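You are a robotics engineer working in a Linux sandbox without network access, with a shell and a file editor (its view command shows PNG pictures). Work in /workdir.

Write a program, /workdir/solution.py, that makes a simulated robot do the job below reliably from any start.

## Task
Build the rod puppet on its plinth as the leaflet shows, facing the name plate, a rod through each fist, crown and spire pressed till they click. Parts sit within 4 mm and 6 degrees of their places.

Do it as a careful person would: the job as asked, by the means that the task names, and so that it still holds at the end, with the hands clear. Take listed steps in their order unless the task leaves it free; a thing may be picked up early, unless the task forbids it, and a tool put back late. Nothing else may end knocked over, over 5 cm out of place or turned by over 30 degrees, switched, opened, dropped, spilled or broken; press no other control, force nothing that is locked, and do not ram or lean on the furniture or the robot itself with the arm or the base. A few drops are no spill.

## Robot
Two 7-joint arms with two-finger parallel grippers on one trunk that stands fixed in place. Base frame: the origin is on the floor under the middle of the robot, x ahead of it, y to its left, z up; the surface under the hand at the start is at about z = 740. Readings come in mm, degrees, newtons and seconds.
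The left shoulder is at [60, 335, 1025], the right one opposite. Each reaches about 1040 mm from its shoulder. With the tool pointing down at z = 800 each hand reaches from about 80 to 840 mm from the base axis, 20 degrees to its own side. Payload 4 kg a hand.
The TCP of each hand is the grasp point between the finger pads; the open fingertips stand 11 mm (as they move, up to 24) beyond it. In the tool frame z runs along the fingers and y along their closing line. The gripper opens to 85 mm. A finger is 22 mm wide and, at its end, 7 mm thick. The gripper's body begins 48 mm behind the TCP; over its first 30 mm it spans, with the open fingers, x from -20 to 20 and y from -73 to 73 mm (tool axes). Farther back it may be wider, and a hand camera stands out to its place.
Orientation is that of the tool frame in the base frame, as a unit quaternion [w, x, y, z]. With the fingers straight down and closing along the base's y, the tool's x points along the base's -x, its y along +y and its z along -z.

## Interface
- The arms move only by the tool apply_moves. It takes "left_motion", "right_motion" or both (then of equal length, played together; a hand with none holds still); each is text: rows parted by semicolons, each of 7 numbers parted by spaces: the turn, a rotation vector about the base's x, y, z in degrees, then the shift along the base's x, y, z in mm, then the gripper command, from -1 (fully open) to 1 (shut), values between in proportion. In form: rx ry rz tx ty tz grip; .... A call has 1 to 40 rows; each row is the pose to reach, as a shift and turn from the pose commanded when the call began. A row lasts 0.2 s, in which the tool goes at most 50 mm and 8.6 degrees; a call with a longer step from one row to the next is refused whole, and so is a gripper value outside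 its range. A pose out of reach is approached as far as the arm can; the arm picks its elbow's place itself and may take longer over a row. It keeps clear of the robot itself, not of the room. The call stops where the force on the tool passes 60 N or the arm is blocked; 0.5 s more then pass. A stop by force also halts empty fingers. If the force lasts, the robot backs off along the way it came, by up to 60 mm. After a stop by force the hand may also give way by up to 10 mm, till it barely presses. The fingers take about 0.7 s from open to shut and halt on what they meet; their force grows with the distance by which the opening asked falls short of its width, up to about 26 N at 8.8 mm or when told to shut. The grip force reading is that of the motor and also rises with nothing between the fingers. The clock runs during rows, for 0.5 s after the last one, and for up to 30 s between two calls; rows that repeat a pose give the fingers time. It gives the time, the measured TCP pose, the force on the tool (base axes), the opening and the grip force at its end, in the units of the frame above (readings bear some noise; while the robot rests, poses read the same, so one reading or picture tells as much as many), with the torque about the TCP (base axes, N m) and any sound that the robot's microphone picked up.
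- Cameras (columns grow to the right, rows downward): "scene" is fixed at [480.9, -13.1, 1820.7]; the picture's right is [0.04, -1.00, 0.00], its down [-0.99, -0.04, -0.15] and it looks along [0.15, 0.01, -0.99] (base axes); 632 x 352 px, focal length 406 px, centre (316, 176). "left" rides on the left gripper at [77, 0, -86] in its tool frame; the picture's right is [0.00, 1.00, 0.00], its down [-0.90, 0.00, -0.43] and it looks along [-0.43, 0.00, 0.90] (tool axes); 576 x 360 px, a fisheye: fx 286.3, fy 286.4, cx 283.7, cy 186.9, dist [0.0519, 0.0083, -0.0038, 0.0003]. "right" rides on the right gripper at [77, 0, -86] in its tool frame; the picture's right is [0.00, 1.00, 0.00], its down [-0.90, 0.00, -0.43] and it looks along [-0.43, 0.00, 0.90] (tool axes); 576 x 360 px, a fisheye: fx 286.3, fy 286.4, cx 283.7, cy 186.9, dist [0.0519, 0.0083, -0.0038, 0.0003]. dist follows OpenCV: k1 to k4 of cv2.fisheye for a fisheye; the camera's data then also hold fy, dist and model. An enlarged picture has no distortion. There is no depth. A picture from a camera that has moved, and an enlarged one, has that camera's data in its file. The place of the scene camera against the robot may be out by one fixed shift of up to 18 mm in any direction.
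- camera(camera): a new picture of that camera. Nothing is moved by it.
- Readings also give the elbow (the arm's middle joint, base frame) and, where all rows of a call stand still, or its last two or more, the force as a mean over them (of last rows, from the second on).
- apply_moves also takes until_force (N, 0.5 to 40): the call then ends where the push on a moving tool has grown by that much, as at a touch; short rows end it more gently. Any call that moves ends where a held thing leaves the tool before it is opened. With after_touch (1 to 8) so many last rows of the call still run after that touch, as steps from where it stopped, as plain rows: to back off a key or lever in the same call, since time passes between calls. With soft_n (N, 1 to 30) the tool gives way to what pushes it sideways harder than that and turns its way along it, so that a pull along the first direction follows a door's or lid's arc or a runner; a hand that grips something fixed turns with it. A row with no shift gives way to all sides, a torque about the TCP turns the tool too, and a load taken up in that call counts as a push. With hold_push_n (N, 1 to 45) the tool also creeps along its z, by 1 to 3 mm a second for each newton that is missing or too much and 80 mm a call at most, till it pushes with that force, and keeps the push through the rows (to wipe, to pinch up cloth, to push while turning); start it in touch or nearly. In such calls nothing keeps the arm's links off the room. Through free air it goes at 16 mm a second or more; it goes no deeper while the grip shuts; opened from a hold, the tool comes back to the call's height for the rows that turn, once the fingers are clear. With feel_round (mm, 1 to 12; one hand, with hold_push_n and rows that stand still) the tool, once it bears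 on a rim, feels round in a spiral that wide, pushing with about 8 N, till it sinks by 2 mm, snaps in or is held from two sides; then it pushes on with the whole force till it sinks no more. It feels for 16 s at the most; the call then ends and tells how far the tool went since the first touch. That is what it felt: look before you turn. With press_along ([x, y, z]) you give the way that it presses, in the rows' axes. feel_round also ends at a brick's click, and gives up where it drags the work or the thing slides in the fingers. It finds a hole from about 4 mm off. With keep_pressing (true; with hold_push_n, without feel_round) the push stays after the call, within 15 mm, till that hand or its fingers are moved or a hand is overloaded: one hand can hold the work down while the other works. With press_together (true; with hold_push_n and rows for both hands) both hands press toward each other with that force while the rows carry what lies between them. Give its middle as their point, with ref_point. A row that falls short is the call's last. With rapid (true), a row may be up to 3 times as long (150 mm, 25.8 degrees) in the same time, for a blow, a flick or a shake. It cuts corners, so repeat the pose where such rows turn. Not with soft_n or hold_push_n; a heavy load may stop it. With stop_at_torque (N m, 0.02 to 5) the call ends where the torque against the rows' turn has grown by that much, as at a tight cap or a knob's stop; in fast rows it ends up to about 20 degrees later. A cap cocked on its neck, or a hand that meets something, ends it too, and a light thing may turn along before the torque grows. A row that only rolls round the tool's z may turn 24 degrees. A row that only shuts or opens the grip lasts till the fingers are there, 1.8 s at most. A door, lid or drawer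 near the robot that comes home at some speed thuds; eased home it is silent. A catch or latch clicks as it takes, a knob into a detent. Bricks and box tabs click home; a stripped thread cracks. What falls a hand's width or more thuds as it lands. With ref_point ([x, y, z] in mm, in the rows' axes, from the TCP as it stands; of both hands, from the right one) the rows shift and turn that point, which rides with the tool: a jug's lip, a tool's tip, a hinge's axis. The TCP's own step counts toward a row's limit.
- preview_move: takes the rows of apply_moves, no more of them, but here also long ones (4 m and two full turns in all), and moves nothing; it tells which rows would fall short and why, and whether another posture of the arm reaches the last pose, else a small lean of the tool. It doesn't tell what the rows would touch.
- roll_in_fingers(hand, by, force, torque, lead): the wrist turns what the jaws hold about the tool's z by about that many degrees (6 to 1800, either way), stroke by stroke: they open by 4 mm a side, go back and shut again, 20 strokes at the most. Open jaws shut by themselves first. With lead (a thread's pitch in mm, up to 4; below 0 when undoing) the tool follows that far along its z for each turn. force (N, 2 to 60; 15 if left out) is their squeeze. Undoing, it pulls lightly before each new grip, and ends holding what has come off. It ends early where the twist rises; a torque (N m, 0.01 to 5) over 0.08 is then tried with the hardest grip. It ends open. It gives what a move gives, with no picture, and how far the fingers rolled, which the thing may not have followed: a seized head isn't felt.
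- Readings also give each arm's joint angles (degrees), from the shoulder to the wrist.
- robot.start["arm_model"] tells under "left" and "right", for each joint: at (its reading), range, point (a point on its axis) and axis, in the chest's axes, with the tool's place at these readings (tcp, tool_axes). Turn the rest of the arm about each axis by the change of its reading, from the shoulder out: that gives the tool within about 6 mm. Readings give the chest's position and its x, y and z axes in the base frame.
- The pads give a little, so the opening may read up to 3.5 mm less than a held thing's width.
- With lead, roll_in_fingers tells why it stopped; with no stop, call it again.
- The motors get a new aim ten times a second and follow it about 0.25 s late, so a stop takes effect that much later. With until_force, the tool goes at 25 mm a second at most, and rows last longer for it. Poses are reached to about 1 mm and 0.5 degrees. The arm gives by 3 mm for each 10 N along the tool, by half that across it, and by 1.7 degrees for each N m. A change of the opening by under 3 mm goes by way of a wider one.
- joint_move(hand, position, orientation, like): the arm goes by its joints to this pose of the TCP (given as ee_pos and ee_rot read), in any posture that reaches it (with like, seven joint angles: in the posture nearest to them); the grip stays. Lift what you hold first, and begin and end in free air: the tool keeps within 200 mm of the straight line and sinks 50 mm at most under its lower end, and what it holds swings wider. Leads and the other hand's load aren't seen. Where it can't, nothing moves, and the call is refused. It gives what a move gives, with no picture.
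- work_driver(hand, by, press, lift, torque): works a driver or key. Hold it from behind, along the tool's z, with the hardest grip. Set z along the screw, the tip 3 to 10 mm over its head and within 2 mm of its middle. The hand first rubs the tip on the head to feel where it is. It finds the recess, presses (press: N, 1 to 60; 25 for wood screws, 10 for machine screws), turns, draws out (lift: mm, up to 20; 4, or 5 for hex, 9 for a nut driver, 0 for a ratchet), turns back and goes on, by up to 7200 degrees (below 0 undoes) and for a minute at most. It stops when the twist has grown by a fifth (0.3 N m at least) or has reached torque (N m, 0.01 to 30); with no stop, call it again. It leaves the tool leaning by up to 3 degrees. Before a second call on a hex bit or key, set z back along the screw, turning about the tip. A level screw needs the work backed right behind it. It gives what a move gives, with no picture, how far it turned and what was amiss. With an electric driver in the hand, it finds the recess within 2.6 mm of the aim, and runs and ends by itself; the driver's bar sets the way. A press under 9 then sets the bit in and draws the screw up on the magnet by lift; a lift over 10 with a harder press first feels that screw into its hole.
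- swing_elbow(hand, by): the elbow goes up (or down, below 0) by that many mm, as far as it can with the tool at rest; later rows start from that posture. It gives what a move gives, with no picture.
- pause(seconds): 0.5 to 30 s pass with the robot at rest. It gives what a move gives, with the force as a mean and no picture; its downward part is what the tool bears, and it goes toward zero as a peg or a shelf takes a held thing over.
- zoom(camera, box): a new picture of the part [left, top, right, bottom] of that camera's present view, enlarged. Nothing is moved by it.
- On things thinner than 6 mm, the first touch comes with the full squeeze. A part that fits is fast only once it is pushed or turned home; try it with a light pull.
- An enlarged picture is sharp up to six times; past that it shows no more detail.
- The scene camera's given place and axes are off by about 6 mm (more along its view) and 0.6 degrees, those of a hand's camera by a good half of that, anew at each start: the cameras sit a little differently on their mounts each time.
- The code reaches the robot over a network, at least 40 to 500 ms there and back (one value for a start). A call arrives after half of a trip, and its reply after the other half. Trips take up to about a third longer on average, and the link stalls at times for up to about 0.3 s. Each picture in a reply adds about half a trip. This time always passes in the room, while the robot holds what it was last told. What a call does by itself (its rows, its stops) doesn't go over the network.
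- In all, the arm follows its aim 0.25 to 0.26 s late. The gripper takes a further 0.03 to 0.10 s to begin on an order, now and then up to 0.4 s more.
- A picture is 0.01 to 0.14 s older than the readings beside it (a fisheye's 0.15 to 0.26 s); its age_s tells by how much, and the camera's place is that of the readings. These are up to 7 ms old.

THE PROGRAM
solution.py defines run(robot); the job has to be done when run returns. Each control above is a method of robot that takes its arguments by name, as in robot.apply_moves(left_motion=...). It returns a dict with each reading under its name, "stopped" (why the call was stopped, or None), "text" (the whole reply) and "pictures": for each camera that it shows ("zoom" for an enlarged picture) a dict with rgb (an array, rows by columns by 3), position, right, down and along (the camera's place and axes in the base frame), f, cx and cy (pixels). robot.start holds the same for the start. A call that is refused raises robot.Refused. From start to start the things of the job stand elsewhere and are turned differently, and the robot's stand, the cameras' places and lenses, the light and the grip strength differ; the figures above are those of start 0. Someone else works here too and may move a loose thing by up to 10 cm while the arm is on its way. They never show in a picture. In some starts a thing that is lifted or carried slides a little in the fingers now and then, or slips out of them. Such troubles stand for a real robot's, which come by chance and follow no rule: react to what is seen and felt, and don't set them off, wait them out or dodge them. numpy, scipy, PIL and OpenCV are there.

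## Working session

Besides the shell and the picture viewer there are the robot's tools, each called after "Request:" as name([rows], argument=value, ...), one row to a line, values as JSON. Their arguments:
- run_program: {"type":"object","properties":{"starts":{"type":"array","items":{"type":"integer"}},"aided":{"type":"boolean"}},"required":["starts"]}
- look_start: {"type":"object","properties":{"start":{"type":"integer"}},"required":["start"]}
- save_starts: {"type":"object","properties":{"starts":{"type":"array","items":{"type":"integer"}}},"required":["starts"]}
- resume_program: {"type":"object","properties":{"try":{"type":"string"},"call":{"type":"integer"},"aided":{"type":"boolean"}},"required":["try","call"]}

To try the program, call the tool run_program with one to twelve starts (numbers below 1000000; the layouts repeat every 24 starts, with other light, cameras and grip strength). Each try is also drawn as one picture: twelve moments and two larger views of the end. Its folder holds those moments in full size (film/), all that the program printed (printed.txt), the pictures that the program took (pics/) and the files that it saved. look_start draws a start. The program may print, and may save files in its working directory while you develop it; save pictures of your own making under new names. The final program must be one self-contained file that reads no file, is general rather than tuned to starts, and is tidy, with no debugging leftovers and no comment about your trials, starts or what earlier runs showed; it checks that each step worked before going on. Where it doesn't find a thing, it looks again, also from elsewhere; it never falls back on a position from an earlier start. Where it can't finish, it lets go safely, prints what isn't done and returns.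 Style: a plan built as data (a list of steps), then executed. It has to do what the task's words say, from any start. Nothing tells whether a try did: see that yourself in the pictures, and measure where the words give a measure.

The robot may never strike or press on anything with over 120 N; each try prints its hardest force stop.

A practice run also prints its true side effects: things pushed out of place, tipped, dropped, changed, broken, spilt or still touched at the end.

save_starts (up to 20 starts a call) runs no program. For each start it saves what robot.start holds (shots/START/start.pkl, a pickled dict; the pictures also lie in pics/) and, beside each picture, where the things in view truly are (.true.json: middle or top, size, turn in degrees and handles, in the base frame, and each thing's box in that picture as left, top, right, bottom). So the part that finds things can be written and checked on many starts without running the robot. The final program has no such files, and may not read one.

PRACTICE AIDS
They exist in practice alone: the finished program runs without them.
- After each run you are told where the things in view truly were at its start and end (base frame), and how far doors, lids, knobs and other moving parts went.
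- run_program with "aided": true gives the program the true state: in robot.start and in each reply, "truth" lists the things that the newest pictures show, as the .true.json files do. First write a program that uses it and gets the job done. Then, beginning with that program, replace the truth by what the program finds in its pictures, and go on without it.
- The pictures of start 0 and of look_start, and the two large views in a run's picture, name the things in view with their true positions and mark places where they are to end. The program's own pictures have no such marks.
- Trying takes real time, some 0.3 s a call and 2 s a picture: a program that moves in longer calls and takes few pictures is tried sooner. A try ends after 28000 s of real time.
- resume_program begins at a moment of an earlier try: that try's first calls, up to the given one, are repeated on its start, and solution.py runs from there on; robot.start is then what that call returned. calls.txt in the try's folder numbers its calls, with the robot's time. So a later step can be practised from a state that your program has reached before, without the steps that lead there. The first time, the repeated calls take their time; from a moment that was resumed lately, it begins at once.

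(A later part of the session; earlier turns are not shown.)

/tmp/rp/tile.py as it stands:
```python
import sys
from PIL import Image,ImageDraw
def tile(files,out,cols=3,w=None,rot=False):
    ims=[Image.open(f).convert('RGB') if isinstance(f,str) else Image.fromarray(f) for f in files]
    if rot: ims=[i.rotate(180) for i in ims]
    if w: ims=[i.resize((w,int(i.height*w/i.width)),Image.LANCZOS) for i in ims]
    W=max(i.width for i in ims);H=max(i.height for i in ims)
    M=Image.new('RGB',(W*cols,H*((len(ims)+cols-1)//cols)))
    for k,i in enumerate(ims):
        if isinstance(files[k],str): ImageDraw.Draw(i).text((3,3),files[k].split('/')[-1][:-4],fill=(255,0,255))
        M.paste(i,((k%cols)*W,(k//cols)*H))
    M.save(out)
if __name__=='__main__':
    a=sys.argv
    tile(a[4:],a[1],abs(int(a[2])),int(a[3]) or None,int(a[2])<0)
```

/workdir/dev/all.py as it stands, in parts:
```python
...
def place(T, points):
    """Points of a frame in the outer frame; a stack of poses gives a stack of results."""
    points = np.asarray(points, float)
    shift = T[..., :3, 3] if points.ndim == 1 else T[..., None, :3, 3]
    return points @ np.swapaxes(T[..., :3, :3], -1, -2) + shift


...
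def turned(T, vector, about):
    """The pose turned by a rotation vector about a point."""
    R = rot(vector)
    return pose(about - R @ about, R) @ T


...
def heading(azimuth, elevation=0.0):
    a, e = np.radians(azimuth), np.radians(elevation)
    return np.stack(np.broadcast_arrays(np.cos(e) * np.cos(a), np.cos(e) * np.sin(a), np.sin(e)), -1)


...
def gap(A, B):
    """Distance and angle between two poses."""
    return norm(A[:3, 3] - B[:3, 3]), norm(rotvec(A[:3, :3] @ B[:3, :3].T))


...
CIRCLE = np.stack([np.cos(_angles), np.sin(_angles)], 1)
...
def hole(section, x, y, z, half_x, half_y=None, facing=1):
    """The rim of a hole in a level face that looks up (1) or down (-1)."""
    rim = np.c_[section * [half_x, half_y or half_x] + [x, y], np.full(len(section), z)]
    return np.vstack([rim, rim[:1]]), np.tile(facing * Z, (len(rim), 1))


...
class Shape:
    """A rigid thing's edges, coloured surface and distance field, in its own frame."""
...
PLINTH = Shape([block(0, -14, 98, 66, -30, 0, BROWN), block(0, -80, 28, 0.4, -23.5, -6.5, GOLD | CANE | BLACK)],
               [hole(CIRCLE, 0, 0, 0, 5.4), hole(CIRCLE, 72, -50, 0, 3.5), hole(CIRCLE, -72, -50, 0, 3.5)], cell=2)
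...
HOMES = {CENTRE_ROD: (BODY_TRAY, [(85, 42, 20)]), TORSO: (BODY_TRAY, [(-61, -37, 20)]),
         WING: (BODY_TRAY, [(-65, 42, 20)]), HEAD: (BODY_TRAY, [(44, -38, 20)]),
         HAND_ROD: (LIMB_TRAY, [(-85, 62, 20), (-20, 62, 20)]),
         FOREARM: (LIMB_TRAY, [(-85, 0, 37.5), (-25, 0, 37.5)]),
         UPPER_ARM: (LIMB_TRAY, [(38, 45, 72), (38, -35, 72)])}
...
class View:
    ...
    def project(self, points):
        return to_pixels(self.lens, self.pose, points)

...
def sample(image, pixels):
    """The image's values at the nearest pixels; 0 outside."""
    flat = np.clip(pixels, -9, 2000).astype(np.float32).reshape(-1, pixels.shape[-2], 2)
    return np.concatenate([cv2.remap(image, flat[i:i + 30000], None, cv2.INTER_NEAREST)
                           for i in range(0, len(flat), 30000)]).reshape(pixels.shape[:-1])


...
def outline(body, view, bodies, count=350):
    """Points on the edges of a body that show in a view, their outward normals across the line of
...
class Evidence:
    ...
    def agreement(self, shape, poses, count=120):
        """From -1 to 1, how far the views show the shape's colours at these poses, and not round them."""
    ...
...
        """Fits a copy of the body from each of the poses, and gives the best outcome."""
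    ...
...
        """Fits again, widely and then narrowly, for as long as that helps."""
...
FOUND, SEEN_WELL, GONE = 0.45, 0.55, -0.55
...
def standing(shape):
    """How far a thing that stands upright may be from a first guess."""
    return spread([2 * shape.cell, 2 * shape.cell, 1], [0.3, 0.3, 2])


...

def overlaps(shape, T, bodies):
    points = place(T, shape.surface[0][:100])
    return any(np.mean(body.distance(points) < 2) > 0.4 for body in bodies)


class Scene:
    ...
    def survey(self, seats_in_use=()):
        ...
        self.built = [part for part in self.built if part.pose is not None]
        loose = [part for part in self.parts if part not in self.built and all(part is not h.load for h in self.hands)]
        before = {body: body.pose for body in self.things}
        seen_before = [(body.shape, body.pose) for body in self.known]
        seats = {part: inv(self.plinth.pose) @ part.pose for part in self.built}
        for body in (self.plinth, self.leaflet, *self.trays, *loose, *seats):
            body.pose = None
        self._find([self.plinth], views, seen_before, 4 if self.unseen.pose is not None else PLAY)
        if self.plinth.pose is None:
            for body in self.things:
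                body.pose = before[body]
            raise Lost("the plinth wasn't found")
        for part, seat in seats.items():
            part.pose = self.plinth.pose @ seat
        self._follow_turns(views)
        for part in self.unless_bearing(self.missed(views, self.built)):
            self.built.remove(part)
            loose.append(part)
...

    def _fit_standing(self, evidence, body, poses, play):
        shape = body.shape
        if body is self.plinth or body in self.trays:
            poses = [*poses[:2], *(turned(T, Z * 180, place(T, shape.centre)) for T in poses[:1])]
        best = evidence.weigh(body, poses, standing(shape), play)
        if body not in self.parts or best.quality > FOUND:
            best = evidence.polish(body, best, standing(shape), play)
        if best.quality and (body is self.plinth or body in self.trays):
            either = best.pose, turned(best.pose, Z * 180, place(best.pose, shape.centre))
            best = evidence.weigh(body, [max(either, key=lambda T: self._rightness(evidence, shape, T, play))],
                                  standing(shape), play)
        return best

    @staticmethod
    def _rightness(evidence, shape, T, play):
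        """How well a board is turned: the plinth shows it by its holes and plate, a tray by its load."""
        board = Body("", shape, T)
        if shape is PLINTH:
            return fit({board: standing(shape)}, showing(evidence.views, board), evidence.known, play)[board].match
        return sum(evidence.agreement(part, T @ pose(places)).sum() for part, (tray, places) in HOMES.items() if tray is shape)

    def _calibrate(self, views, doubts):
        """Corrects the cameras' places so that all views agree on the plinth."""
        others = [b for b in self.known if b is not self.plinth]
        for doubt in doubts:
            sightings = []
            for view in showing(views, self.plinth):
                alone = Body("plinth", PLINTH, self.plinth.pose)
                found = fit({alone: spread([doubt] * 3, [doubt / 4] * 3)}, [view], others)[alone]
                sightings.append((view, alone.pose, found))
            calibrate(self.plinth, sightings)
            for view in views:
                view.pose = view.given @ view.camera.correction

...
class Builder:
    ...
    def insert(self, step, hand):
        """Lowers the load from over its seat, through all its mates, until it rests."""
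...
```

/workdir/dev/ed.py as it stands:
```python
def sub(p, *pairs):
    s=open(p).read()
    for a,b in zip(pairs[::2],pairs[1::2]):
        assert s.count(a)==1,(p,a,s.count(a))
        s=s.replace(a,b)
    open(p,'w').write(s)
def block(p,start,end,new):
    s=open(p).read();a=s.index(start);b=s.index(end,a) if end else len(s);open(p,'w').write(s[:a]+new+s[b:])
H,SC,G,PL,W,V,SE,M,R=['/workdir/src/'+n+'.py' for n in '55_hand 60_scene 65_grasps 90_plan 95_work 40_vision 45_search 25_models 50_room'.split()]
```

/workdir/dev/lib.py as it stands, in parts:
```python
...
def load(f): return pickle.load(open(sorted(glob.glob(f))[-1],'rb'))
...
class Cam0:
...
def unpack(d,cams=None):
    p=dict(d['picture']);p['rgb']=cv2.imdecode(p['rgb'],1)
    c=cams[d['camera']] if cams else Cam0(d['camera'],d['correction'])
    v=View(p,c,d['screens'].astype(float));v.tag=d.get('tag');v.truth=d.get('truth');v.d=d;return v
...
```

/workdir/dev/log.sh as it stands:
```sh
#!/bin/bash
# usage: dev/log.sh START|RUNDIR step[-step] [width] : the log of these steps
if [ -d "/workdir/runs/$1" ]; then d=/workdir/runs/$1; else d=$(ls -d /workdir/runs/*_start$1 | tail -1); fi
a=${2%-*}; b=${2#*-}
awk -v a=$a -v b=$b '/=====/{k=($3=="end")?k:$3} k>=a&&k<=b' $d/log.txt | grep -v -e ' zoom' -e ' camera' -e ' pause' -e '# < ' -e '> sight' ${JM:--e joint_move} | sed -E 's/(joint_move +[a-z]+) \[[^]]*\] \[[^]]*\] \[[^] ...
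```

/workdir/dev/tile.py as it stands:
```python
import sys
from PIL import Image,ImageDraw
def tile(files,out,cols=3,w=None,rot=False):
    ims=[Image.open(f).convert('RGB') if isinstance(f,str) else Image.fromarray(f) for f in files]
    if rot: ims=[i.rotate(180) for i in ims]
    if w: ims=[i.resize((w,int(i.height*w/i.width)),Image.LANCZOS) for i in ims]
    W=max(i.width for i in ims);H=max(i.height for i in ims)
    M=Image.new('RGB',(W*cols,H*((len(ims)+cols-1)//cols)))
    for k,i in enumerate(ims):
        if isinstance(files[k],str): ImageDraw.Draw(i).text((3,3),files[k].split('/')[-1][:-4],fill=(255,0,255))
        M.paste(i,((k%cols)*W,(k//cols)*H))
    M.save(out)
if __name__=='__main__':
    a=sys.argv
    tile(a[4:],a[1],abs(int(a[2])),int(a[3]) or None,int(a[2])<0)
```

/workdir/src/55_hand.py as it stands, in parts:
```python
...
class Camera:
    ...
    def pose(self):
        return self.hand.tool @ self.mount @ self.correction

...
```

```bash
cd /workdir; grep -n "plinth m=" runs/029_start188/log.txt | head -5; grep -n "PLINTH" -A10 src/25_models.py | head -40; cat dev/t35.py; cat dev/t38.py; cat src/45_search.py
```

```text
9:PLINTH = Shape([block(0, -14, 98, 66, -30, 0, BROWN), block(0, -80, 28, 0.4, -23.5, -6.5, GOLD | CANE | BLACK)],
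10-               [hole(CIRCLE, 0, 0, 0, 5.4), hole(CIRCLE, 72, -50, 0, 3.5), hole(CIRCLE, -72, -50, 0, 3.5)], cell=2)
11-
12-CENTRE_ROD = Shape([lathe([(0, 3.4), (3, 4.9), (221, 4.9), (224, 3.4)], CANE)])
13-
14-HAND_ROD = Shape([lathe([(0, 1.5), (3, 3), (179, 3)], CANE),
15-                  lathe([(177.3, 4.2), (179.2, 6.5), (196.7, 6.5), (201, 3)], RED)])
16-
17-SKIRT = Shape([lathe([(0, 33), (2, 34), (30, 29.5), (93, 20.1), (95, 19.3)], WHITE | WOOD | CANE | BROWN)],
18-              [hole(CIRCLE, 0, 0, 95, 5.6), hole(CIRCLE, 0, 0, 0, 5.6, facing=-1)])
19-
from replay import *
run=sys.argv[1];rec=load(f'runs/{run}/{sys.argv[2]}');name=sys.argv[3]
A=rec['after'];P=np.array(sys.argv[4].split(','),float)
cams={n:Cam0(n) for n in('left','right')}
V=[]
for vis in rec['visits']:
    for d in vis: V.append(unpack(d))
S=SHAPES[name]
ims=[]
V=[v for v in V if v.holds(v.project(P[None]),20).all()]
V.sort(key=lambda v:-v.lens['f']/norm(P-v.eye))
B=[Body(name,S,A[name])] if A[name] is not None else []
for v in V[:6]:
    s=norm(P-v.eye)/v.lens['f'];h=70/s;m=v.project(P[None])[0];k=330/(2*h)
    im=overlay(v,B,s=k);ims.append(cv2.getRectSubPix(im,(330,330),tuple((m*k).tolist())))
im=np.vstack([np.hstack(ims[:3]),np.hstack((ims+ims)[3:6])]);cv2.imwrite('dev/t.png',im[...,::-1])
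print(A[name])
from fake import *
import re
def look_scene(run,n,cache={}):
    run='runs/'+run
    if run not in cache:
        robot=Fake(int(run.split('start')[1])%24);b=Builder(robot);st=load(f'{run}/state_01.pkl');b.scene.table=st['table'];b.scene.unseen.pose=None
        for h,d in zip(b.hands,st['hands']): h.camera.colour_table=d['colour_table']
        cache[run]=b
    b=cache[run];sc=b.scene;cams={h.side:h.camera for h in sc.hands}
    V,B,d=get_look(run,n,cams)
    for x in sc.things: x.pose=d['before'].get(x.name);x.riders=()
    sc.built=[x for x in sc.parts if x.pose is not None and offset(x.shape,x.pose,b.seat(STEPS[x.name]))[0]<8 and x.name not in d['loads'].values()]
    L=open(f'{run}/log.txt').read();L=L[:L.index(f'look {n}:')]
    for h in sc.hands:
        h.tool=d['tools'][h.side];h.load=d['loads'][h.side] and b.bodies[d['loads'][h.side]]
        if h.load: h.hold=inv(h.tool)@h.load.pose;h.width=float(re.findall(rf'apply_moves {h.side[0].upper()} .*?\] \[.*?\] (\S+)',L)[-1])
    return b,V,d
def truth(d,x):
    near=[t for t in d['truth'] if globals().get(NAMES.get(t['name'],'')) is x.shape];t=min(near,key=lambda t:norm(x.centre-t['centre']))
    return f"E={np.round(x.centre-t['centre'],1)} tilt {angle(x.pose[:3,2],Z):.0f}/{t['tilt']} yaw {wrap(np.degrees(np.arctan2(x.pose[1,0],x.pose[0,0]))-t['yaw']):.0f}"
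if __name__=='__main__':
  for run,n in [('025_start89',n) for n in (52,54,55,57)]+[('025_start89',int(sys.argv[1]))]:
    b,V,d=look_scene(run,n);h=next(h for h in b.hands if h.load);t=time.time();print(n,truth(d,h.load),end=' -> ')
    b.scene.seek_load(h,V);f=b.scene.locate({h.load:in_hand(h)},V)[h.load];print(f'{f.match:.2f}',truth(d,h.load),f'{time.time()-t:.0f}s')

# ------------------------------------------------------------------------------------ finding things

UPRIGHT, ANY_WAY = np.array([1, 1, 0.05, 0.02, 0.02, 1]), np.ones(6)
DIRECTIONS = heading(137.508 * np.arange(80), np.degrees(np.arcsin(np.linspace(-0.99, 0.99, 80))))
SPOTS = np.stack(np.meshgrid(np.arange(300, 1100, 6.0), np.arange(-800, 700, 6.0), 0), -1)[:, :, 0]
SHOULDERS, REACH = np.array([60, 335, 1025.0]), 1010.0


@lru_cache(maxsize=None)
def aspects(shape):
    """Points on a shape and, in turns, points just off it; their colours; and how much each counts from
    each direction: the former where they show, the latter where they lie beside the outline."""
    points, normals, colours = (v[:300] for v in shape.surface)
    body, far = Body("", shape, np.eye(4)), 20 * shape.radius
    halo = points + unit(normals + unit(points - shape.centre)) * (4 + 0.05 * shape.radius)
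    weight = np.mean(colours[:, None] == colours, 1) ** -0.4 * np.where(colours == WOOD, 0.3, 1)
    weights = np.zeros((len(points), 2, len(DIRECTIONS)), np.float32)
    for k, direction in enumerate(DIRECTIONS):
        lifted = points + 1.5 * shape.cell * normals
        shows = (normals @ direction > 0.25) & ~hidden(lifted, far * direction, [body], ())
        beside = ~hidden(halo - 2 * shape.radius * direction, far * direction, [body], (), 2.5)
        weights[:, :, k] = np.c_[shows, beside] * weight[:, None] / weight.mean()
    return np.stack([points, halo], 1).reshape(-1, 3), np.repeat(colours, 2), weights.reshape(-1, len(DIRECTIONS))


@lru_cache(maxsize=None)
def rests(shape):
    """Rotations in which a shape may come to lie on a table, the likely ones more often."""
    hull, weight = ConvexHull(shape.cloud), shape.surface[0].mean(0)
    downs = Rotation.random(300, np.random.default_rng(0)).apply(Z)
    for _ in range(40):
        downs = downs[:, None] + 0.06 * np.vstack([np.zeros(3), DIRECTIONS[::6]])
        heights = (unit(downs) @ (hull.points[hull.vertices] - weight).T).max(-1)
        downs = unit(downs[np.arange(len(downs)), heights.argmin(1)])
    return rot([swing(down, -Z) for down in downs])


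def showing(views, body, most=None):
    """The views that show a body, the sharpest first."""
    def sharpness(view):
        pixels = view.project(place(body.pose, body.shape.surface[0][:40]))
        seen = np.mean(sample(view.colours, pixels) > 0)
        return seen * (seen > 0.3) * view.lens["f"] / norm(body.centre - view.eye)

    return [view for view in sorted(views, key=sharpness, reverse=True)[:most] if sharpness(view) > 0]


@dataclass(order=True)
class Find:
    """A pose for a body, with how well its edges and its colours match the pictures there."""
    quality: float = 0.0
    match: float = 0.0
    colour: float = -0.3
    pose: np.ndarray = field(default=None, compare=False)

    @property
    def sure(self):
        return self.match > 0.72 and self.quality > 0.53


class Evidence:
    """The colours in some views, less those that the known bodies account for."""

    def __init__(self, views, known, table=None):
        self.views, self.known, self.table = views, known, table
        self.maps = [view.colours_without(known) for view in views]

    def _shown(self, points):
        """For each view: the sets of points that lie near its frame, and the colours there."""
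        for view, image in zip(self.views, self.maps):
            rows = np.flatnonzero(view.holds(view.project(points[:, 0]), -view.size[0] / 4))
            if len(rows):
                yield view, rows, sample(image, view.project(points[rows]))

    def votes(self, points, colour):
        """From -1 to 1, how far the views agree that the points have this colour and not the table's."""
        total, count = np.zeros((2, len(points)))
        for _, rows, shown in self._shown(points[:, None]):
            own, plain = shown[:, 0] & colour > 0, shown[:, 0] & (BLUE & ~colour) > 0
            total[rows] += own * (2.0 - plain) - (shown[:, 0] > 0)
            count[rows] += shown[:, 0] > 0
        return total / (count + 0.7)

    def agreement(self, shape, poses, count=120):
        """From -1 to 1, how far the views show the shape's colours at these poses, and not round them."""
        points, colours, weights = (v[:2 * count] for v in aspects(shape))
        sums = np.zeros((4, len(poses)))
        for view, rows, shown in self._shown(place(poses, points).astype(np.float32)):
            sight = place(inv(poses[rows]), view.eye) - shape.centre
            counted = weights.T[(sight @ DIRECTIONS.T).argmax(1)] * (shown > 0)
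            own = counted * (shown & colours > 0)
            sums[:, rows] += [own[:, ::2].sum(1), counted[:, ::2].sum(1), own[:, 1::2].sum(1), counted[:, 1::2].sum(1)]
        return (2 * sums[0] - sums[1]) / (sums[1] + 0.15 * count) - 0.8 * (sums[2] + 0.5) / (sums[3] + 2)

    def table_sides(self):
        """The lines that bound the table top, as outward normals and offsets."""
        blue = self.votes(SPOTS.reshape(-1, 3) + Z * TABLE_Z, BLUE).reshape(SPOTS.shape[:2]) > 0.5
        patches = ndimage.label(ndimage.binary_opening(blue, np.ones((4, 4))))[0]
        sizes = np.bincount(patches.ravel(), blue.ravel() & (patches.ravel() > 0))
        return ConvexHull(SPOTS[sizes[patches] > 0.15 * sizes.max(), :2]).equations

    def overhang(self, points):
        return np.max(points[..., :2] @ self.table[:, :2].T + self.table[:, 2], -1)

    def misfit(self, shape, poses):
        """A measure of how far the poses lie off the table, or within it or a known body."""
        points = place(poses, shape.surface[0][:30])
        depth = np.maximum(TABLE_Z - points[..., 2], -clearance(points[..., None, :], self.known, 0.0, False))
        return np.clip(depth / 3 - 1, 0, 2).mean(1) + np.clip(self.overhang(points.mean(1)) / 50, 0, None)

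    def clues(self, shape, upright):
        """For the two most telling colours of a shape: points just under its skin that bear the colour,
        places over the table where it may be, and the votes of the views for it there."""
        points, normals, colours = shape.surface
        main = sorted((int(c) for c in np.unique(colours) if np.mean(colours == c) > 0.06),
                      key=lambda c: [bool(c & common) for common in (WOOD, WHITE, CANE, BROWN, BLACK, GOLD, RED)])
        is_part = shape.cell == 1
        for colour in main[:2]:
            marks = (points - 2 * normals)[colours == colour][:500]
            rises = np.percentile(marks[:, 2] - shape.low[2], [30, 85]) if upright else [6, 15, 30]
            places = np.vstack([SPOTS[self.overhang(SPOTS) < (-10 - min(floor + rise, 50) if is_part else 10)]
                                + Z * (TABLE_Z + floor + rise) for floor in (0, TRAY_HEIGHT)[:1 + is_part] for rise in rises])
            places = places[clearance(places[:, None], self.known, 0.0, False) > -2]
            places = places[norm(abs(places) - SHOULDERS, axis=1) < (REACH if is_part else np.inf)]
            yield marks, places, self.votes(places, colour)

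    def guesses(self, shape, upright, marks, places, votes):
        """Poses that put one of the marks at one of the places with the most votes."""
        rng = np.random.default_rng(0)
        if upright:
            turns = rot(Z * rng.uniform(0, 360, (1500, 1)))
        else:
            turns = np.concatenate([rot(Z * rng.uniform(0, 360, (3000, 1))) @ np.tile(rests(shape), (10, 1, 1)),
                                    Rotation.random(3000, rng).as_matrix()])
        places, votes = places[votes >= 0.6 * votes.max()], votes[votes >= 0.6 * votes.max()]
        cell, crowd = np.unique(places[:, :2] // 40, axis=0, return_inverse=True, return_counts=True)[1:]
        chance = votes ** 2 / np.sqrt(crowd[cell.ravel()])
        places = places[rng.choice(len(places), len(turns), p=chance / chance.sum())]
        poses = pose(places - np.einsum("nij,nj->ni", turns, marks[rng.integers(len(marks), size=len(turns))]), turns)
        if upright:
            below = poses[:, None, :3, 3] * [1, 1, 0] + Z * (TABLE_Z + TRAY_HEIGHT / 2)
            on_tray = (clearance(below, self.known, 0.0, False) < 0) & (shape.cell == 1)
            poses[:, 2, 3] = TABLE_Z + TRAY_HEIGHT * on_tray - shape.low[2]
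        return poses

    def climb(self, shape, poses, freedom, reach=1.0):
        """The few distinct poses, bred from these, that agree best with the colours."""
        if not len(poses):
            return poses
        rng = np.random.default_rng(0)
        scale = reach * freedom * np.repeat([3 + 0.1 * shape.radius, 14], 3)
        for count, keep, jitter in ((25, 50, 1), (45, 30, 0.7), (70, 16, 0.45), (100, 8, 0.25), (160, 3, 0)):
            order = np.argsort(self.misfit(shape, poses) - self.agreement(shape, poses, count))[:600]
            marks, best = place(poses[order], shape.landmarks), []
            while len(order) and len(best) < keep:
                best.append(order[0])
                far = norm(marks - marks[0], axis=-1).mean(1) > 2 + 0.15 * shape.radius
                order, marks = order[far], marks[far]
            poses = parents = poses[best]
            if jitter:
                poses = np.repeat(parents, 400 // keep, 0)
                change = rng.normal(size=(len(poses), 6)) * scale * jitter * rng.uniform(0.3, 1, (len(poses), 1))
                centres, turn = place(poses, shape.centre), rot(change[:, 3:])
                moves = pose(centres + change[:, :3] - np.einsum("nij,nj->ni", turn, centres), turn)
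                poses = np.concatenate([parents, moves @ poses])
        return poses

    def leads(self, shape, upright):
        """Sets of likely poses for a shape: by its colours in turn, each time from other places than before."""
        clues = list(self.clues(shape, upright))
        while clues:
            marks, places, votes = clues.pop(0)
            if votes.max(initial=0) > 0.05:
                poses = self.climb(shape, self.guesses(shape, upright, marks, places, votes), UPRIGHT if upright else ANY_WAY)
                yield poses
                rest = norm(places[:, None] - place(poses, shape.centre), axis=-1).min(1) > 30 + shape.radius
                clues.append((marks, places[rest], votes[rest]))

    def weigh(self, body, poses, root, play=PLAY):
        """Fits a copy of the body from each of the poses, and gives the best outcome."""
        trial, finds = Body(body.name, body.shape), [Find()]
        for trial.pose in poses:
            views = showing(self.views, trial, 5)
            if views and self.agreement(body.shape, trial.pose[None])[0] > max(f.colour for f in finds) - 0.15:
                match = fit({trial: root}, views, self.known, play)[trial].match
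                colour = self.agreement(body.shape, trial.pose[None], 300)[0]
                finds.append(Find((match + colour / 2) / 1.5, match, colour, trial.pose))
        return max(finds)

    def polish(self, body, find, root, play=PLAY):
        """Fits again, widely and then narrowly, for as long as that helps."""
        while find.quality and not find.sure:
            wide = self.weigh(body, [find.pose], 3 * root, play)
            again = max(wide, self.weigh(body, [wide.pose if wide.quality else find.pose], root, play))
            if again.quality < find.quality + 0.02:
                return max(find, again)
            find = again
        return find
```

```bash
cd /workdir; python3 dev/v.py 029_start188 2 after 0,1 600 2>&1 | tail -3; cat dev/v.py
```

```text
# usage: v.py RUN LOOK [before|after] [views]   draws a recorded look
from lib import *
def cams_of(run):
    return scene_cams(run)[0]
def draw(run,n,which='after',pick=None,size=400,out='dev/t.png',cols=4,names=None):
    run=run if '/' in run else (f'runs/{run}' if '_' in run else rundir(run))
    cams={k:Cam0(k) for k in('left','right')}
    for c in cams.values(): c.colour_table=np.full((64,64,64),1023,np.uint16)
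    V,B,d=get_look(run,n,cams)
    if which=='after':
        for k,T in d.get('after',{}).items(): B[k].pose=T
    bodies=[B[k] for k in names or d.get('after',{})] if which!='none' else []
    ims=[]
    for v in (V if pick is None else [V[i] for i in pick]):
        v.rgb=(255*(v.rgb/255.)**.7).astype('u1')
        im=overlay(v,bodies,[b for b in B.values() if b not in bodies]);k=size/max(im.shape[:2]);im=cv2.resize(im,None,fx=k,fy=k,interpolation=cv2.INTER_AREA)
        if v.pose[2,1]>0: im=im[::-1,::-1]
        c=np.zeros((size,size,3),'u1');c[:im.shape[0],:im.shape[1]]=im;cv2.putText(c,v.camera.name,(4,14),0,.5,(255,0,255));ims.append(c)
    cols=min(cols,len(ims));ims+=[ims[0]*0]*(-len(ims)%cols)
    cv2.imwrite(out,np.vstack([np.hstack(ims[i:i+cols]) for i in range(0,len(ims),cols)])[...,::-1])
if __name__=='__main__':
    a=sys.argv;draw(a[1],int(a[2]),a[3] if len(a)>3 else 'after',[int(i) for i in a[4].split(',')] if len(a)>4 else None,size=int(a[5]) if len(a)>5 else 340)
```

View /workdir/dev/t.png

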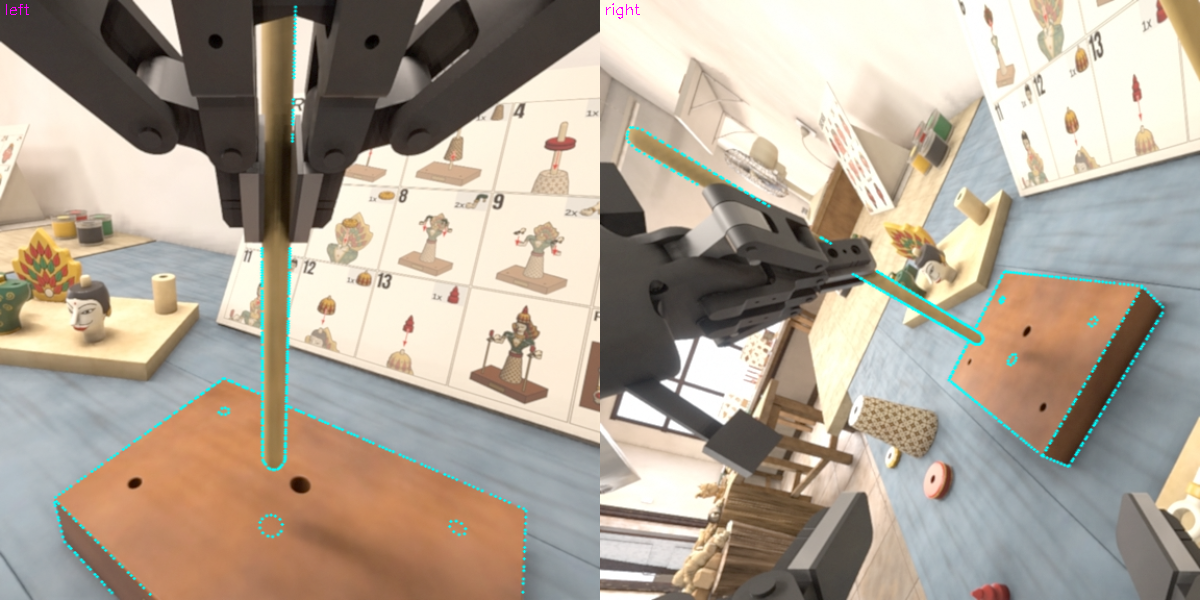

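```bash
cd /workdir; sed -n 1,150p src/40_vision.py; ls runs/*/visits.pkl | wc -l; cat dev/replay.py
```

```text
# ------------------------------------------------------------------------------------------ vision

PLAY = 0.7


@dataclass(eq=False)
class Body:
    """A thing in the room; its pose is None while it isn't known.  Its riders are fitted with it as one."""
    name: str
    shape: Shape
    pose: np.ndarray = None
    riders: tuple = ()

    @property
    def group(self):
        return [self, *self.riders]

    @property
    def centre(self):
        return place(self.pose, self.shape.centre)

    def distance(self, points):
        return self.shape.distance((points - self.pose[:3, 3]) @ self.pose[:3, :3])


def camera_pose(picture):
    R = np.stack([picture["right"], picture["down"], picture["along"]], 1)
    return pose(picture["position"], Rotation.from_matrix(R).as_matrix())


def to_pixels(lens, eye, points):
    """Pixel indices of points in a camera with this lens at this pose."""
    T = inv(eye).astype(points.dtype)
    x, y, z = T[:3, :3] @ points.reshape(-1, 3).T + T[:3, 3:]
    if lens.get("model") == "fisheye":
        r = np.sqrt(x * x + y * y + 1e-12)
        t = np.arctan2(r, z)
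        k1, k2, k3, k4 = map(float, lens["dist"])
        s = np.minimum(t, 1.5) ** 2
        scale = t * (1 + s * (k1 + s * (k2 + s * (k3 + s * k4)))) / r
    else:
        scale = 1 / np.maximum(z, 1e-3)
    return np.stack([lens["cx"] - 0.5 + lens["f"] * x * scale,
                     lens["cy"] - 0.5 + lens.get("fy", lens["f"]) * y * scale], -1).reshape(*points.shape[:-1], 2)


# Each colour as a line from its lit to its shaded look: log red/green, log green/blue and log
# brightness, all against those of the table top.
PALETTE = [(BLUE, (0, 0, 0.2), (0.03, 0.03, -0.7)), (WOOD, (0.26, 0.37, 0.55), (0.33, 0.5, -0.4)),
           (RED, (0.55, 0.11, 0.35), (1.0, 0.16, -0.2)), (RED, (0.9, 0.12, -0.9), (1.35, 0.25, -0.3)),
           (GOLD, (0.31, 0.62, 0.45), (0.42, 1.3, 0)), (GOLD, (0.38, 0.8, -0.4), (0.5, 1.3, -0.5)),
           (GREEN, (-0.08, 0.22, -0.1), (-0.28, 0.4, -0.6)), (GREEN, (-0.18, 0.35, -0.8), (0.12, 0.56, -0.9)),
           (WHITE, (0.16, 0.17, 0.75), (0.27, 0.35, -0.15)), (BLACK, (0.17, 0.12, -0.45), (0.22, 0.2, -1.4)),
           (BROWN, (0.48, 0.3, 0), (0.64, 0.6, -0.4)), (BROWN, (0.55, 0.35, -0.7), (0.7, 0.55, -1.1)),
           (CANE, (0.28, 0.48, 0.4), (0.37, 0.7, -0.5))]


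def tone(rgb):
    r, g, b = np.moveaxis(np.log(np.asarray(rgb, np.float32) + 8), -1, 0)
    return np.stack([r - g, g - b, (r + g + b) / 3], -1)


def colour_table(table_tone):
    """For every rgb // 4, the colours that it may be under the light that gives the table this tone."""
    scale = np.array([0.05, 0.07, 0.3], np.float32)
    tones = tone(np.indices((64,) * 3).reshape(3, -1).T * 4 + 1.5) / scale
    misses = []
    for _, lit, shaded in PALETTE:
        logs = (table_tone + np.linspace(lit, shaded, 30)) @ [[2 / 3, -1 / 3, -1 / 3], [1 / 3, 1 / 3, -2 / 3], [1, 1, 1]]
        looks = tone(np.minimum(np.exp(logs) - 8, 254)) / scale
        misses.append(np.sqrt(abs(np.sum(tones ** 2, 1) + np.min(np.sum(looks ** 2, 1)[:, None] - 2 * looks @ tones.T, 0))))
    likely = np.array(misses) < np.minimum(np.min(misses, 0) + 0.7, 5)
    bits = np.array([colour for colour, _, _ in PALETTE], np.uint16)[:, None]
    return (np.bitwise_or.reduce(likely * bits) | np.uint16(SEEN)).reshape(64, 64, 64)


class View:
    """A picture with its camera and the spheres of the robot that stood in its way."""

    def __init__(self, picture, camera, screens):
        self.lens, self.rgb, self.camera = picture, picture["rgb"], camera
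        self.size = np.array(self.rgb.shape[1::-1])
        self.given = camera_pose(picture)
        self.pose = self.given @ camera.correction
        corner = max(angle(self.ray(pixel), self.ray(self.size / 2)) for pixel in (SQUARE + 1) * self.size / 2) + 8
        rays = screens[:, :3] - self.eye
        spans = np.degrees(np.arcsin(np.minimum(screens[:, 3] / norm(rays, axis=1), 1)))
        self.screens = screens[angle(rays, self.ray(self.size / 2)) < corner + spans]

    @property
    def eye(self):
        return self.pose[:3, 3]

    def ray(self, pixel):
        """The rough direction in which a pixel looks."""
        offset = (np.asarray(pixel) - [self.lens["cx"], self.lens["cy"]]) / self.lens["f"]
        depth = norm(offset) / np.tan(norm(offset) + 1e-9) if self.lens.get("model") == "fisheye" else 1
        return self.pose[:3, :3] @ unit([*offset, depth + 1e-9])

    def project(self, points):
        return to_pixels(self.lens, self.pose, points)

    def holds(self, pixels, border=0):
        inside = (pixels >= border) & (pixels <= self.size - 1 - border)
        return inside[..., 0] & inside[..., 1]

    def table_tones(self):
        spots = np.stack(np.meshgrid(np.arange(520, 880, 12), np.arange(-520, 450, 12), TABLE_Z), -1).reshape(-1, 3)
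        pixels = np.rint(self.project(spots)).astype(int)
        columns, rows = pixels[self.holds(pixels)].T
        return tone(self.rgb[rows, columns])

    @cached_property
    def colours(self):
        """The colours that each pixel may be; 0 where the robot covers it."""
        r, g, b = np.moveaxis(cv2.GaussianBlur(self.rgb, (0, 0), 0.7) // 4, -1, 0)
        colours = self.camera.colour_table[r, g, b]
        for x, y, z, radius in self.screens:
            ray = np.array([x, y, z]) - self.eye
            if angle(ray, self.pose[:3, 2]) + math.degrees(radius / norm(ray)) < 80:
                rim = self.project(np.array([x, y, z]) + 1.1 * radius * CIRCLE[::4] @ axes_from(ray, [0.6, 0.48, 0.64]).T[:2])
                cv2.fillConvexPoly(colours, np.rint(rim).astype(np.int32), 0)
        return colours

    def colours_without(self, bodies):
        """The pixels' colours, but 0 where one of these bodies accounts for them.  Wood counts as
        table, as other things may lie on it; the printed leaflet may show any colour."""
        covered = np.zeros(self.colours.shape, np.uint16)
        for body in bodies:
            for rings, colours in body.shape.solids:
                corners = place(body.pose, rings.reshape(-1, 3))
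                own = SEEN if body.shape is LEAFLET else int(np.bitwise_or.reduce(colours, None))
                if body.shape is LEAFLET:
                    corners = place(body.pose, LEAFLET.cloud)
                corners = corners[angle(corners - self.eye, self.pose[:3, 2]) < 70]
                if len(corners) > 2:
                    hull = cv2.convexHull(np.rint(self.project(corners)).astype(np.int32))
                    x, y, width, height = cv2.boundingRect(hull)
                    patch = covered[max(y - 3, 0):max(y + height + 3, 0), max(x - 3, 0):max(x + width + 3, 0)]
                    if patch.size:
                        solid, hull = np.zeros_like(patch), hull - [max(x - 3, 0), max(y - 3, 0)]
                        patch |= cv2.polylines(cv2.fillConvexPoly(solid, hull, own), [hull], True, own, 4)
        wooden = covered & (WOOD | BROWN)
        as_table = self.colours & ~wooden | np.uint16(BLUE) * (self.colours & wooden > 0)
        return as_table * (self.colours & (covered ^ wooden) == 0)


def sample(image, pixels):
    """The image's values at the nearest pixels; 0 outside."""
65
# replays a recorded survey offline: replay.py RUN [visits file]
from fake import *
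def replay(run,name='visits.pkl',verbose=True,hook=None):
    run=f'runs/{run}' if '_' in run else rundir(run);n=int(run.split('start')[1])
    rec=pickle.load(open(f'{run}/{name}','rb'));robot=Fake(n%24)
    sc=Scene(robot,[Body(s.name,s.shape) for s in PLAN]);cams={h.side:h.camera for h in sc.hands}
    for h in sc.hands: h.go=lambda *a,**k:0;h.camera.name=h.side
    visits=iter(rec['visits'])
    sc._pictures=lambda *a:[unpack(d,cams) for d in next(visits,[])]
    T=[x for x in truth_of(n%24) if x['name'] in NAMES];bids=[]
    def err(body,P):
        c=[x for x in T if globals()[NAMES[x['name']]] is body.shape]
        if P is None: return 999
        if not c:
            if body in sc.trays: return norm((true_trays(T)[1-sc.trays.index(body)].pose-P)[:3,3])
            return 0
        return min(norm(place(P,body.shape.centre)-x['centre']) for x in c)
    weigh=Evidence.weigh
    def spy(ev,body,poses,root,play=.5):
        f=weigh(ev,body,poses,root,play)
        if f.quality>.2: bids.append((body.name,'lying' if root[3,3]>3 else 'stand',f'{f.quality:.2f}({f.match:.2f},{f.colour:.2f})',round(err(body,f.pose)),f))
        return f
    Evidence.weigh=spy;t=time.time()
    if hook: hook(sc)
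    try: sc.survey()
    except Lost as e: print(e)
    Evidence.weigh=weigh
    if verbose:
        print(run,f'{time.time()-t:.0f}s missing',[b.name for b in sc.things if b.pose is None],'errors',{b.name:round(err(b,b.pose)) for b in sc.known if err(b,b.pose)>3})
        print('  true ',*[f'{a}/{b[0]} {q}' for a,b,q,e,f in bids if e<15 and not f.sure],sep=', ')
        print('  false',*[f'{a}/{b[0]} {q} ({e})' for a,b,q,e,f in bids if e>=15 and f.quality>.35],sep=', ')
    return sc,bids
if __name__=='__main__':
    for a in sys.argv[1:]: replay(*a.split(':'))
```

```bash
cd /workdir; python3 - <<'E'
import sys;sys.path.insert(0,'dev')
from ed import *
sub(M,"PLINTH = Shape(","PLINTH_HOLES = np.array([(0, 0, 0, 5.4), (72, -50, 0, 3.5), (-72, -50, 0, 3.5)])\nPLINTH = Shape(",
"[hole(CIRCLE, 0, 0, 0, 5.4), hole(CIRCLE, 72, -50, 0, 3.5), hole(CIRCLE, -72, -50, 0, 3.5)], cell=2)","[hole(CIRCLE, *row) for row in PLINTH_HOLES], cell=2)")
sub(SC,"def overlaps(",'''def either_way(shape, T):
    """The pose of a board, and that with the same outline."""
    return [T, turned(T, Z * 180, place(T, shape.centre))]


def hollowness(views, T):
    """How much darker than the wood round them the places of the holes show, for a plinth at this pose."""
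    disc = heading(137.508 * np.arange(400)) * np.sqrt(np.linspace(0, 1, 400))[:, None] * 13
    patches, contrasts = place(T, (PLINTH_HOLES[:, None, :3] + disc).reshape(-1, 3)).reshape(3, -1, 3), [0]
    for view in views:
        pixels = view.project(patches)
        for patch in pixels[np.all(sample(view.colours, pixels) > 0, 1)]:
            darkest, usual = np.percentile(sample(view.rgb[..., 0], patch), [2, 50])
            contrasts.append(1 - darkest / (usual + 1))
    return np.median(contrasts)


def overlaps(''')
E
cat > dev/t50.py <<'E'
from lib import *
for f in sorted(glob.glob('runs/02[3-9]*/visits.pkl')):
    rec=load(f);T=rec['after']['plinth']
    if T is None: continue
    cams={n:Cam0(n) for n in('left','right')};V=[unpack(d,cams) for vs in rec['visits'] for d in vs];n=sum(map(len,rec['visits'][:10]))
    for c in cams.values(): c.colour_table=np.full((64,64,64),1023,np.uint16)
    print(f[5:17],[round(hollowness(V[:n],U),2) for U in either_way(PLINTH,T)],[round(hollowness(V[-6:],U),2) for U in either_way(PLINTH,T)],end=' | ')
E
python3 dev/t50.py | sed 's/np.float64//g; s/[()]//g'
```

```text
023_start48/ [0.68, 0.06] [0.78, 0.05] | 023_start52/ [0.73, 0.07] [0.87, 0.08] | 023_start54/ [0.69, 0.06] [0.87, 0.07] | 023_start55/ [0.73, 0.06] [0.79, 0.06] | 023_start58/ [0.74, 0.06] [0.79, 0.06] | 023_start60/ [0.7, 0.06] [0.82, 0.06] | 023_start61/ [0.67, 0.06] [0.78, 0.08] | 024_start62/ [0.7, 0.06] [0.82, 0.06] | 024_start63/ [0.78, 0.07] [0.8, 0.06] | 024_start64/ [0.71, 0.06] [0.82, 0.06] | 024_start66/ [0.68, 0.06] [0.81, 0.07] | 024_start67/ [0.74, 0.07] [0.83, 0.07] | 024_start69/ [0.72, 0.07] [0.81, 0.08] | 024_start70/ [0.75, 0.06] [0.89, 0.07] | 025_start72/ [0.75, 0.07] [0.82, 0.09] | 025_start78/ [0.63, 0.06] [0.78, 0.06] | 025_start81/ [0.75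, 0.06] [0.82, 0.07] | 025_start89/ [0.76, 0.06] [0.81, 0.06] | 025_start91/ [0.73, 0.06] [0.82, 0.07] | 025_start94/ [0.71, 0.07] [0.81, 0.07] | 026_start100 [0.8, 0.07] [0.89, 0.06] | 026_start101 [0.66, 0.06] [0.81, 0.07] | 026_start111 [0.74, 0.05] [0.84, 0.06] | 026_start113 [0.68, 0.07] [0.8, 0.05] | 026_start115 [0.65, 0.06] [0.85, 0.07] | 026_start97/ [0.73, 0.07] [0.79, 0.06] | 027_start127 [0.71, 0.07] [0.79, 0.07] | 027_start133 [0.0, 0.0] [0.0, 0.0] | 027_start136 [0.7, 0.06] [0.79, 0.06] | 027_start138 [0.69, 0.08] [0.81, 0.07] | 027_start140 [0.66, 0.06] [0.9, 0.07] | 027_start141 [0.68, 0.06] [0.78, 0.06] | 027_start142 [0.65, 0.06] [0.84, 0.08] | 028_start144 [0.62, 0.06] [0.83, 0.06] | 028_start148 [0.71, 0.07] [0.85, 0.08] | 028_start157 [0.71, 0.07] [0.87, 0.07] | 028_start159 [0.76, 0.05] [0.86, 0.07] | 028_start161 [0.65, 0.07] [0.83, 0.06] | 028_start163 [0.74, 0.06] [0.82, 0.05] | 028_start164 [0.72, 0.06] [0.86, 0.06] | 029_start170 [0.76, 0.06] [0.8, 0.07] | 029_start171 [0.68, 0.06] [0.75, 0.06] | 029_start174 [0.68, 0.06] [0.8, 0.07] | 029_start176 [0.7, 0.07] [0.8, 0.08] | 029_start185 [0.69, 0.06] [0.84, 0.07] | 029_start188 [0.05, 0.64] [0.06, 0.77] | 029_start191 [0.73, 0.07] [0.89, 0.06] | 
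```

```bash
cd /workdir; python3 - <<'E'
import sys;sys.path.insert(0,'dev')
from ed import *
block(SC,"    def _fit_standing(","    def _calibrate(",'''    def _fit_standing(self, evidence, body, poses, play):
        """The best upright pose near these.  A tray shows by its load which way round it stands."""
        shape = body.shape
        if len(poses) and (body is self.plinth or body in self.trays):
            poses = [*either_way(shape, poses[0]), *poses[1:2]]
        best = evidence.weigh(body, poses, standing(shape), play)
        if body not in self.parts or best.quality > FOUND:
            best = evidence.polish(body, best, standing(shape), play)
        if best.quality and body in self.trays:
            cargo = [(part, pose(places)) for part, (tray, places) in HOMES.items() if tray is shape]
            right = max(either_way(shape, best.pose),
                        key=lambda T: sum(evidence.agreement(part, T @ places).sum() for part, places in cargo))
            best = evidence.weigh(body, [right], standing(shape), play)
        return best

    def _facing(self, views, last):
        """The plinth's pose the right way round: as its holes show it or, once it is built on, as it last was."""
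        poses = [] if self.plinth.pose is None else either_way(PLINTH, self.plinth.pose)
        if self.built:
            return min(poses, key=lambda T: gap(T, last)[1], default=None)
        return next((T for T in poses if hollowness(views, T) > 0.3), None)

''')
sub(SC,"""        if self.plinth.pose is None:
            for body in self.things:""","""        self.plinth.pose = self._facing(views, before[self.plinth])
        if self.plinth.pose is None:
            for body in self.things:""")
E
(python3 dev/replay.py 029_start188 027_start133 > /tmp/r1.txt 2>&1 & python3 dev/replay.py 028_start163 029_start185 > /tmp/r2.txt 2>&1; wait); cat /tmp/r1.txt /tmp/r2.txt | cut -c1-400; dev/log.sh 029_start176 8 200 | head -24; dev/log.sh 029_start191 8 200 | head -14
```

```text
runs/029_start188 77s missing [] errors {'wing': 6, 'right upper arm': 5}
  true , plinth/s 0.71(0.71,0.73), plinth/s 0.71(0.71,0.72), plinth/s 0.71(0.71,0.72), limb tray/s 0.63(0.67,0.53), wing/s 0.52(0.82,-0.08), wing/s 0.53(0.82,-0.07)
  false
Traceback (most recent call last):
  File "/workdir/dev/replay.py", line 34, in <module>
    for a in sys.argv[1:]: replay(*a.split(':'))
                           ~~~~~~^^^^^^^^^^^^^^^
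  File "/workdir/dev/replay.py", line 25, in replay
    try: sc.survey()
         ~~~~~~~~~^^
  File "/workdir/dev/all.py", line 1670, in survey
    hand.camera.balance(views)
    ~~~~~~~~~~~~~~~~~~~^^^^^^^
  File "/workdir/dev/all.py", line 1452, in balance
    tones = np.vstack([v.table_tones() for v in views if v.camera is self])
ValueError: need at least one array to concatenate
runs/028_start163 119s missing [] errors {}
  true , limb tray/s 0.43(0.40,0.50), limb tray/s 0.54(0.55,0.51), limb tray/s 0.54(0.55,0.51), limb tray/s 0.54(0.55,0.51), limb tray/s 0.54(0.55,0.51), limb tray/s 0.57(0.71,0.29), wing/s 0.51(0.76,0.02), wing/s 0.52(0.76,0.04), wing/s 0.39(0.60,-0.02), wing/l 0.52(0.77,0.03), wing/l 0.51(0.76,0.01), wing/l 0.51(0.76,0.01), wing/s 0.41(0.62,-0.02), wing/l 0.51(0.76,0.00), wing/l 0.51(0.76,0.01),
  false, body tray/s 0.40(0.52,0.17) (22)
runs/029_start185 81s missing [] errors {'right forearm': 4}
  true , right forearm/s 0.44(0.59,0.12)
  false, body tray/s 0.38(0.46,0.24) (18)
===== 8 left forearm call 575 sim 1194 real 1301 cpu 231 mem 446
> pickings left forearm
576 1201s mv L 2r 0 0 0 0 0 0 -1 -> [686.1,88.3,893.5] [0.4,-0.1,-0.2] 85 
> watch right
look 46: left forearm m=0.92 L=429 d=[1.4 0.2 -0.5] r=[-1.1 -2.3 -0.7] E=[-0.2 -0.3 0.3] yaw+0 tilt 3/3
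grasp at [0 -39 5] z=[-0 0.97 -0.26] y=[1 -0 0] w=18.0; world z=[0.82 -0.53 -0.21]
> grip left left forearm
!! grip Trouble the fingers have no room at the left forearm
> recover
> pickings left forearm
> watch left
look 47: left forearm m=0.95 L=438 d=[1.2 0.2 -0.1] r=[-1.5 -2 -0.5] E=[-0.6 0.1 0.7] yaw+0 tilt 3/3
grasp at [0 -30 22] z=[0 0.26 -0.97] y=[1 -0 0] w=12.4; world z=[0.26 -0.17 -0.95]
> grip right left forearm
595 1241s mv R 6r -1.5 -2 -0.5 4.8 -1.7 -24.8 0.5 -> [618.1,-324.4,839.2] [0.2,-0.3,0.9] 22.8 
596 1243s mv R 8r 0 0 0 8.4 -5.4 -30.4 0.5 5 -> [626.2,-329.6,807.5] [-0.3,-1.1,-0.3] 22.8 
597 1245s mv R 6r 0 0 0 2.9 -1 -8.3 0.5 5 -> [630.5,-330.6,799.2] [0.9,0,-0.5] 22.8 
598 1247s mv R 2r 0 0 0 0 0 0 1 -> [630.4,-330.6,799.2] [0,0.3,0.3] 10.8 
599 1250s mv R 12r 0 0 0 0 0 65 1 -> [630.8,-331.2,863.4] [-0.2,0.1,0] 10.8 
> fit_part left forearm right
> watch left
> enter left forearm right left upper arm
look 48: left forearm m=0.86 L=631 d=[0.3 0 0.1] r=[-0.4 0.1 0.1] E=[0.4 -0.3 0.8] yaw+0 tilt 1/0
look 48: left upper arm m=0.88 L=798 d=[0.2 -0.5 0.2] r=[-0.2 0.3 -0.3] E=[0 -0.7 0.4] yaw0 tilt 3/3
===== 8 left forearm call 512 sim 1024 real 1206 cpu 214 mem 442
> pickings left forearm
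513 1031s mv L 2r 0 0 0 0 0 0 -1 -> [647.2,34.9,892.2] [0,0.2,0.5] 85.5 
> watch right
look 39: left forearm m=0.93 L=374 d=[0.5 -0.2 -0.2] r=[-0.4 -2.4 0.2] E=[-0.2 -0.2 0.5] yaw0 tilt 3/3
grasp at [-0 -39 10] z=[0 0.87 -0.5 ] y=[-1 -0 -0] w=18.0; world z=[0.88 -0.15 -0.45]
> grip left left forearm
!! grip Trouble the fingers have no room at the left forearm
> recover
> pickings left forearm
> watch left
look 40: left forearm m=0.96 L=449 d=[0 0.5 0.1] r=[-0.4 -0.1 -0.1] E=[-0.2 0.3 0.6] yaw-1 tilt 3/3
grasp at [-0 -30 22] z=[0 0.26 -0.97] y=[1 0 0] w=12.4; world z=[0.31 -0.06 -0.95]
> grip right left forearm
```

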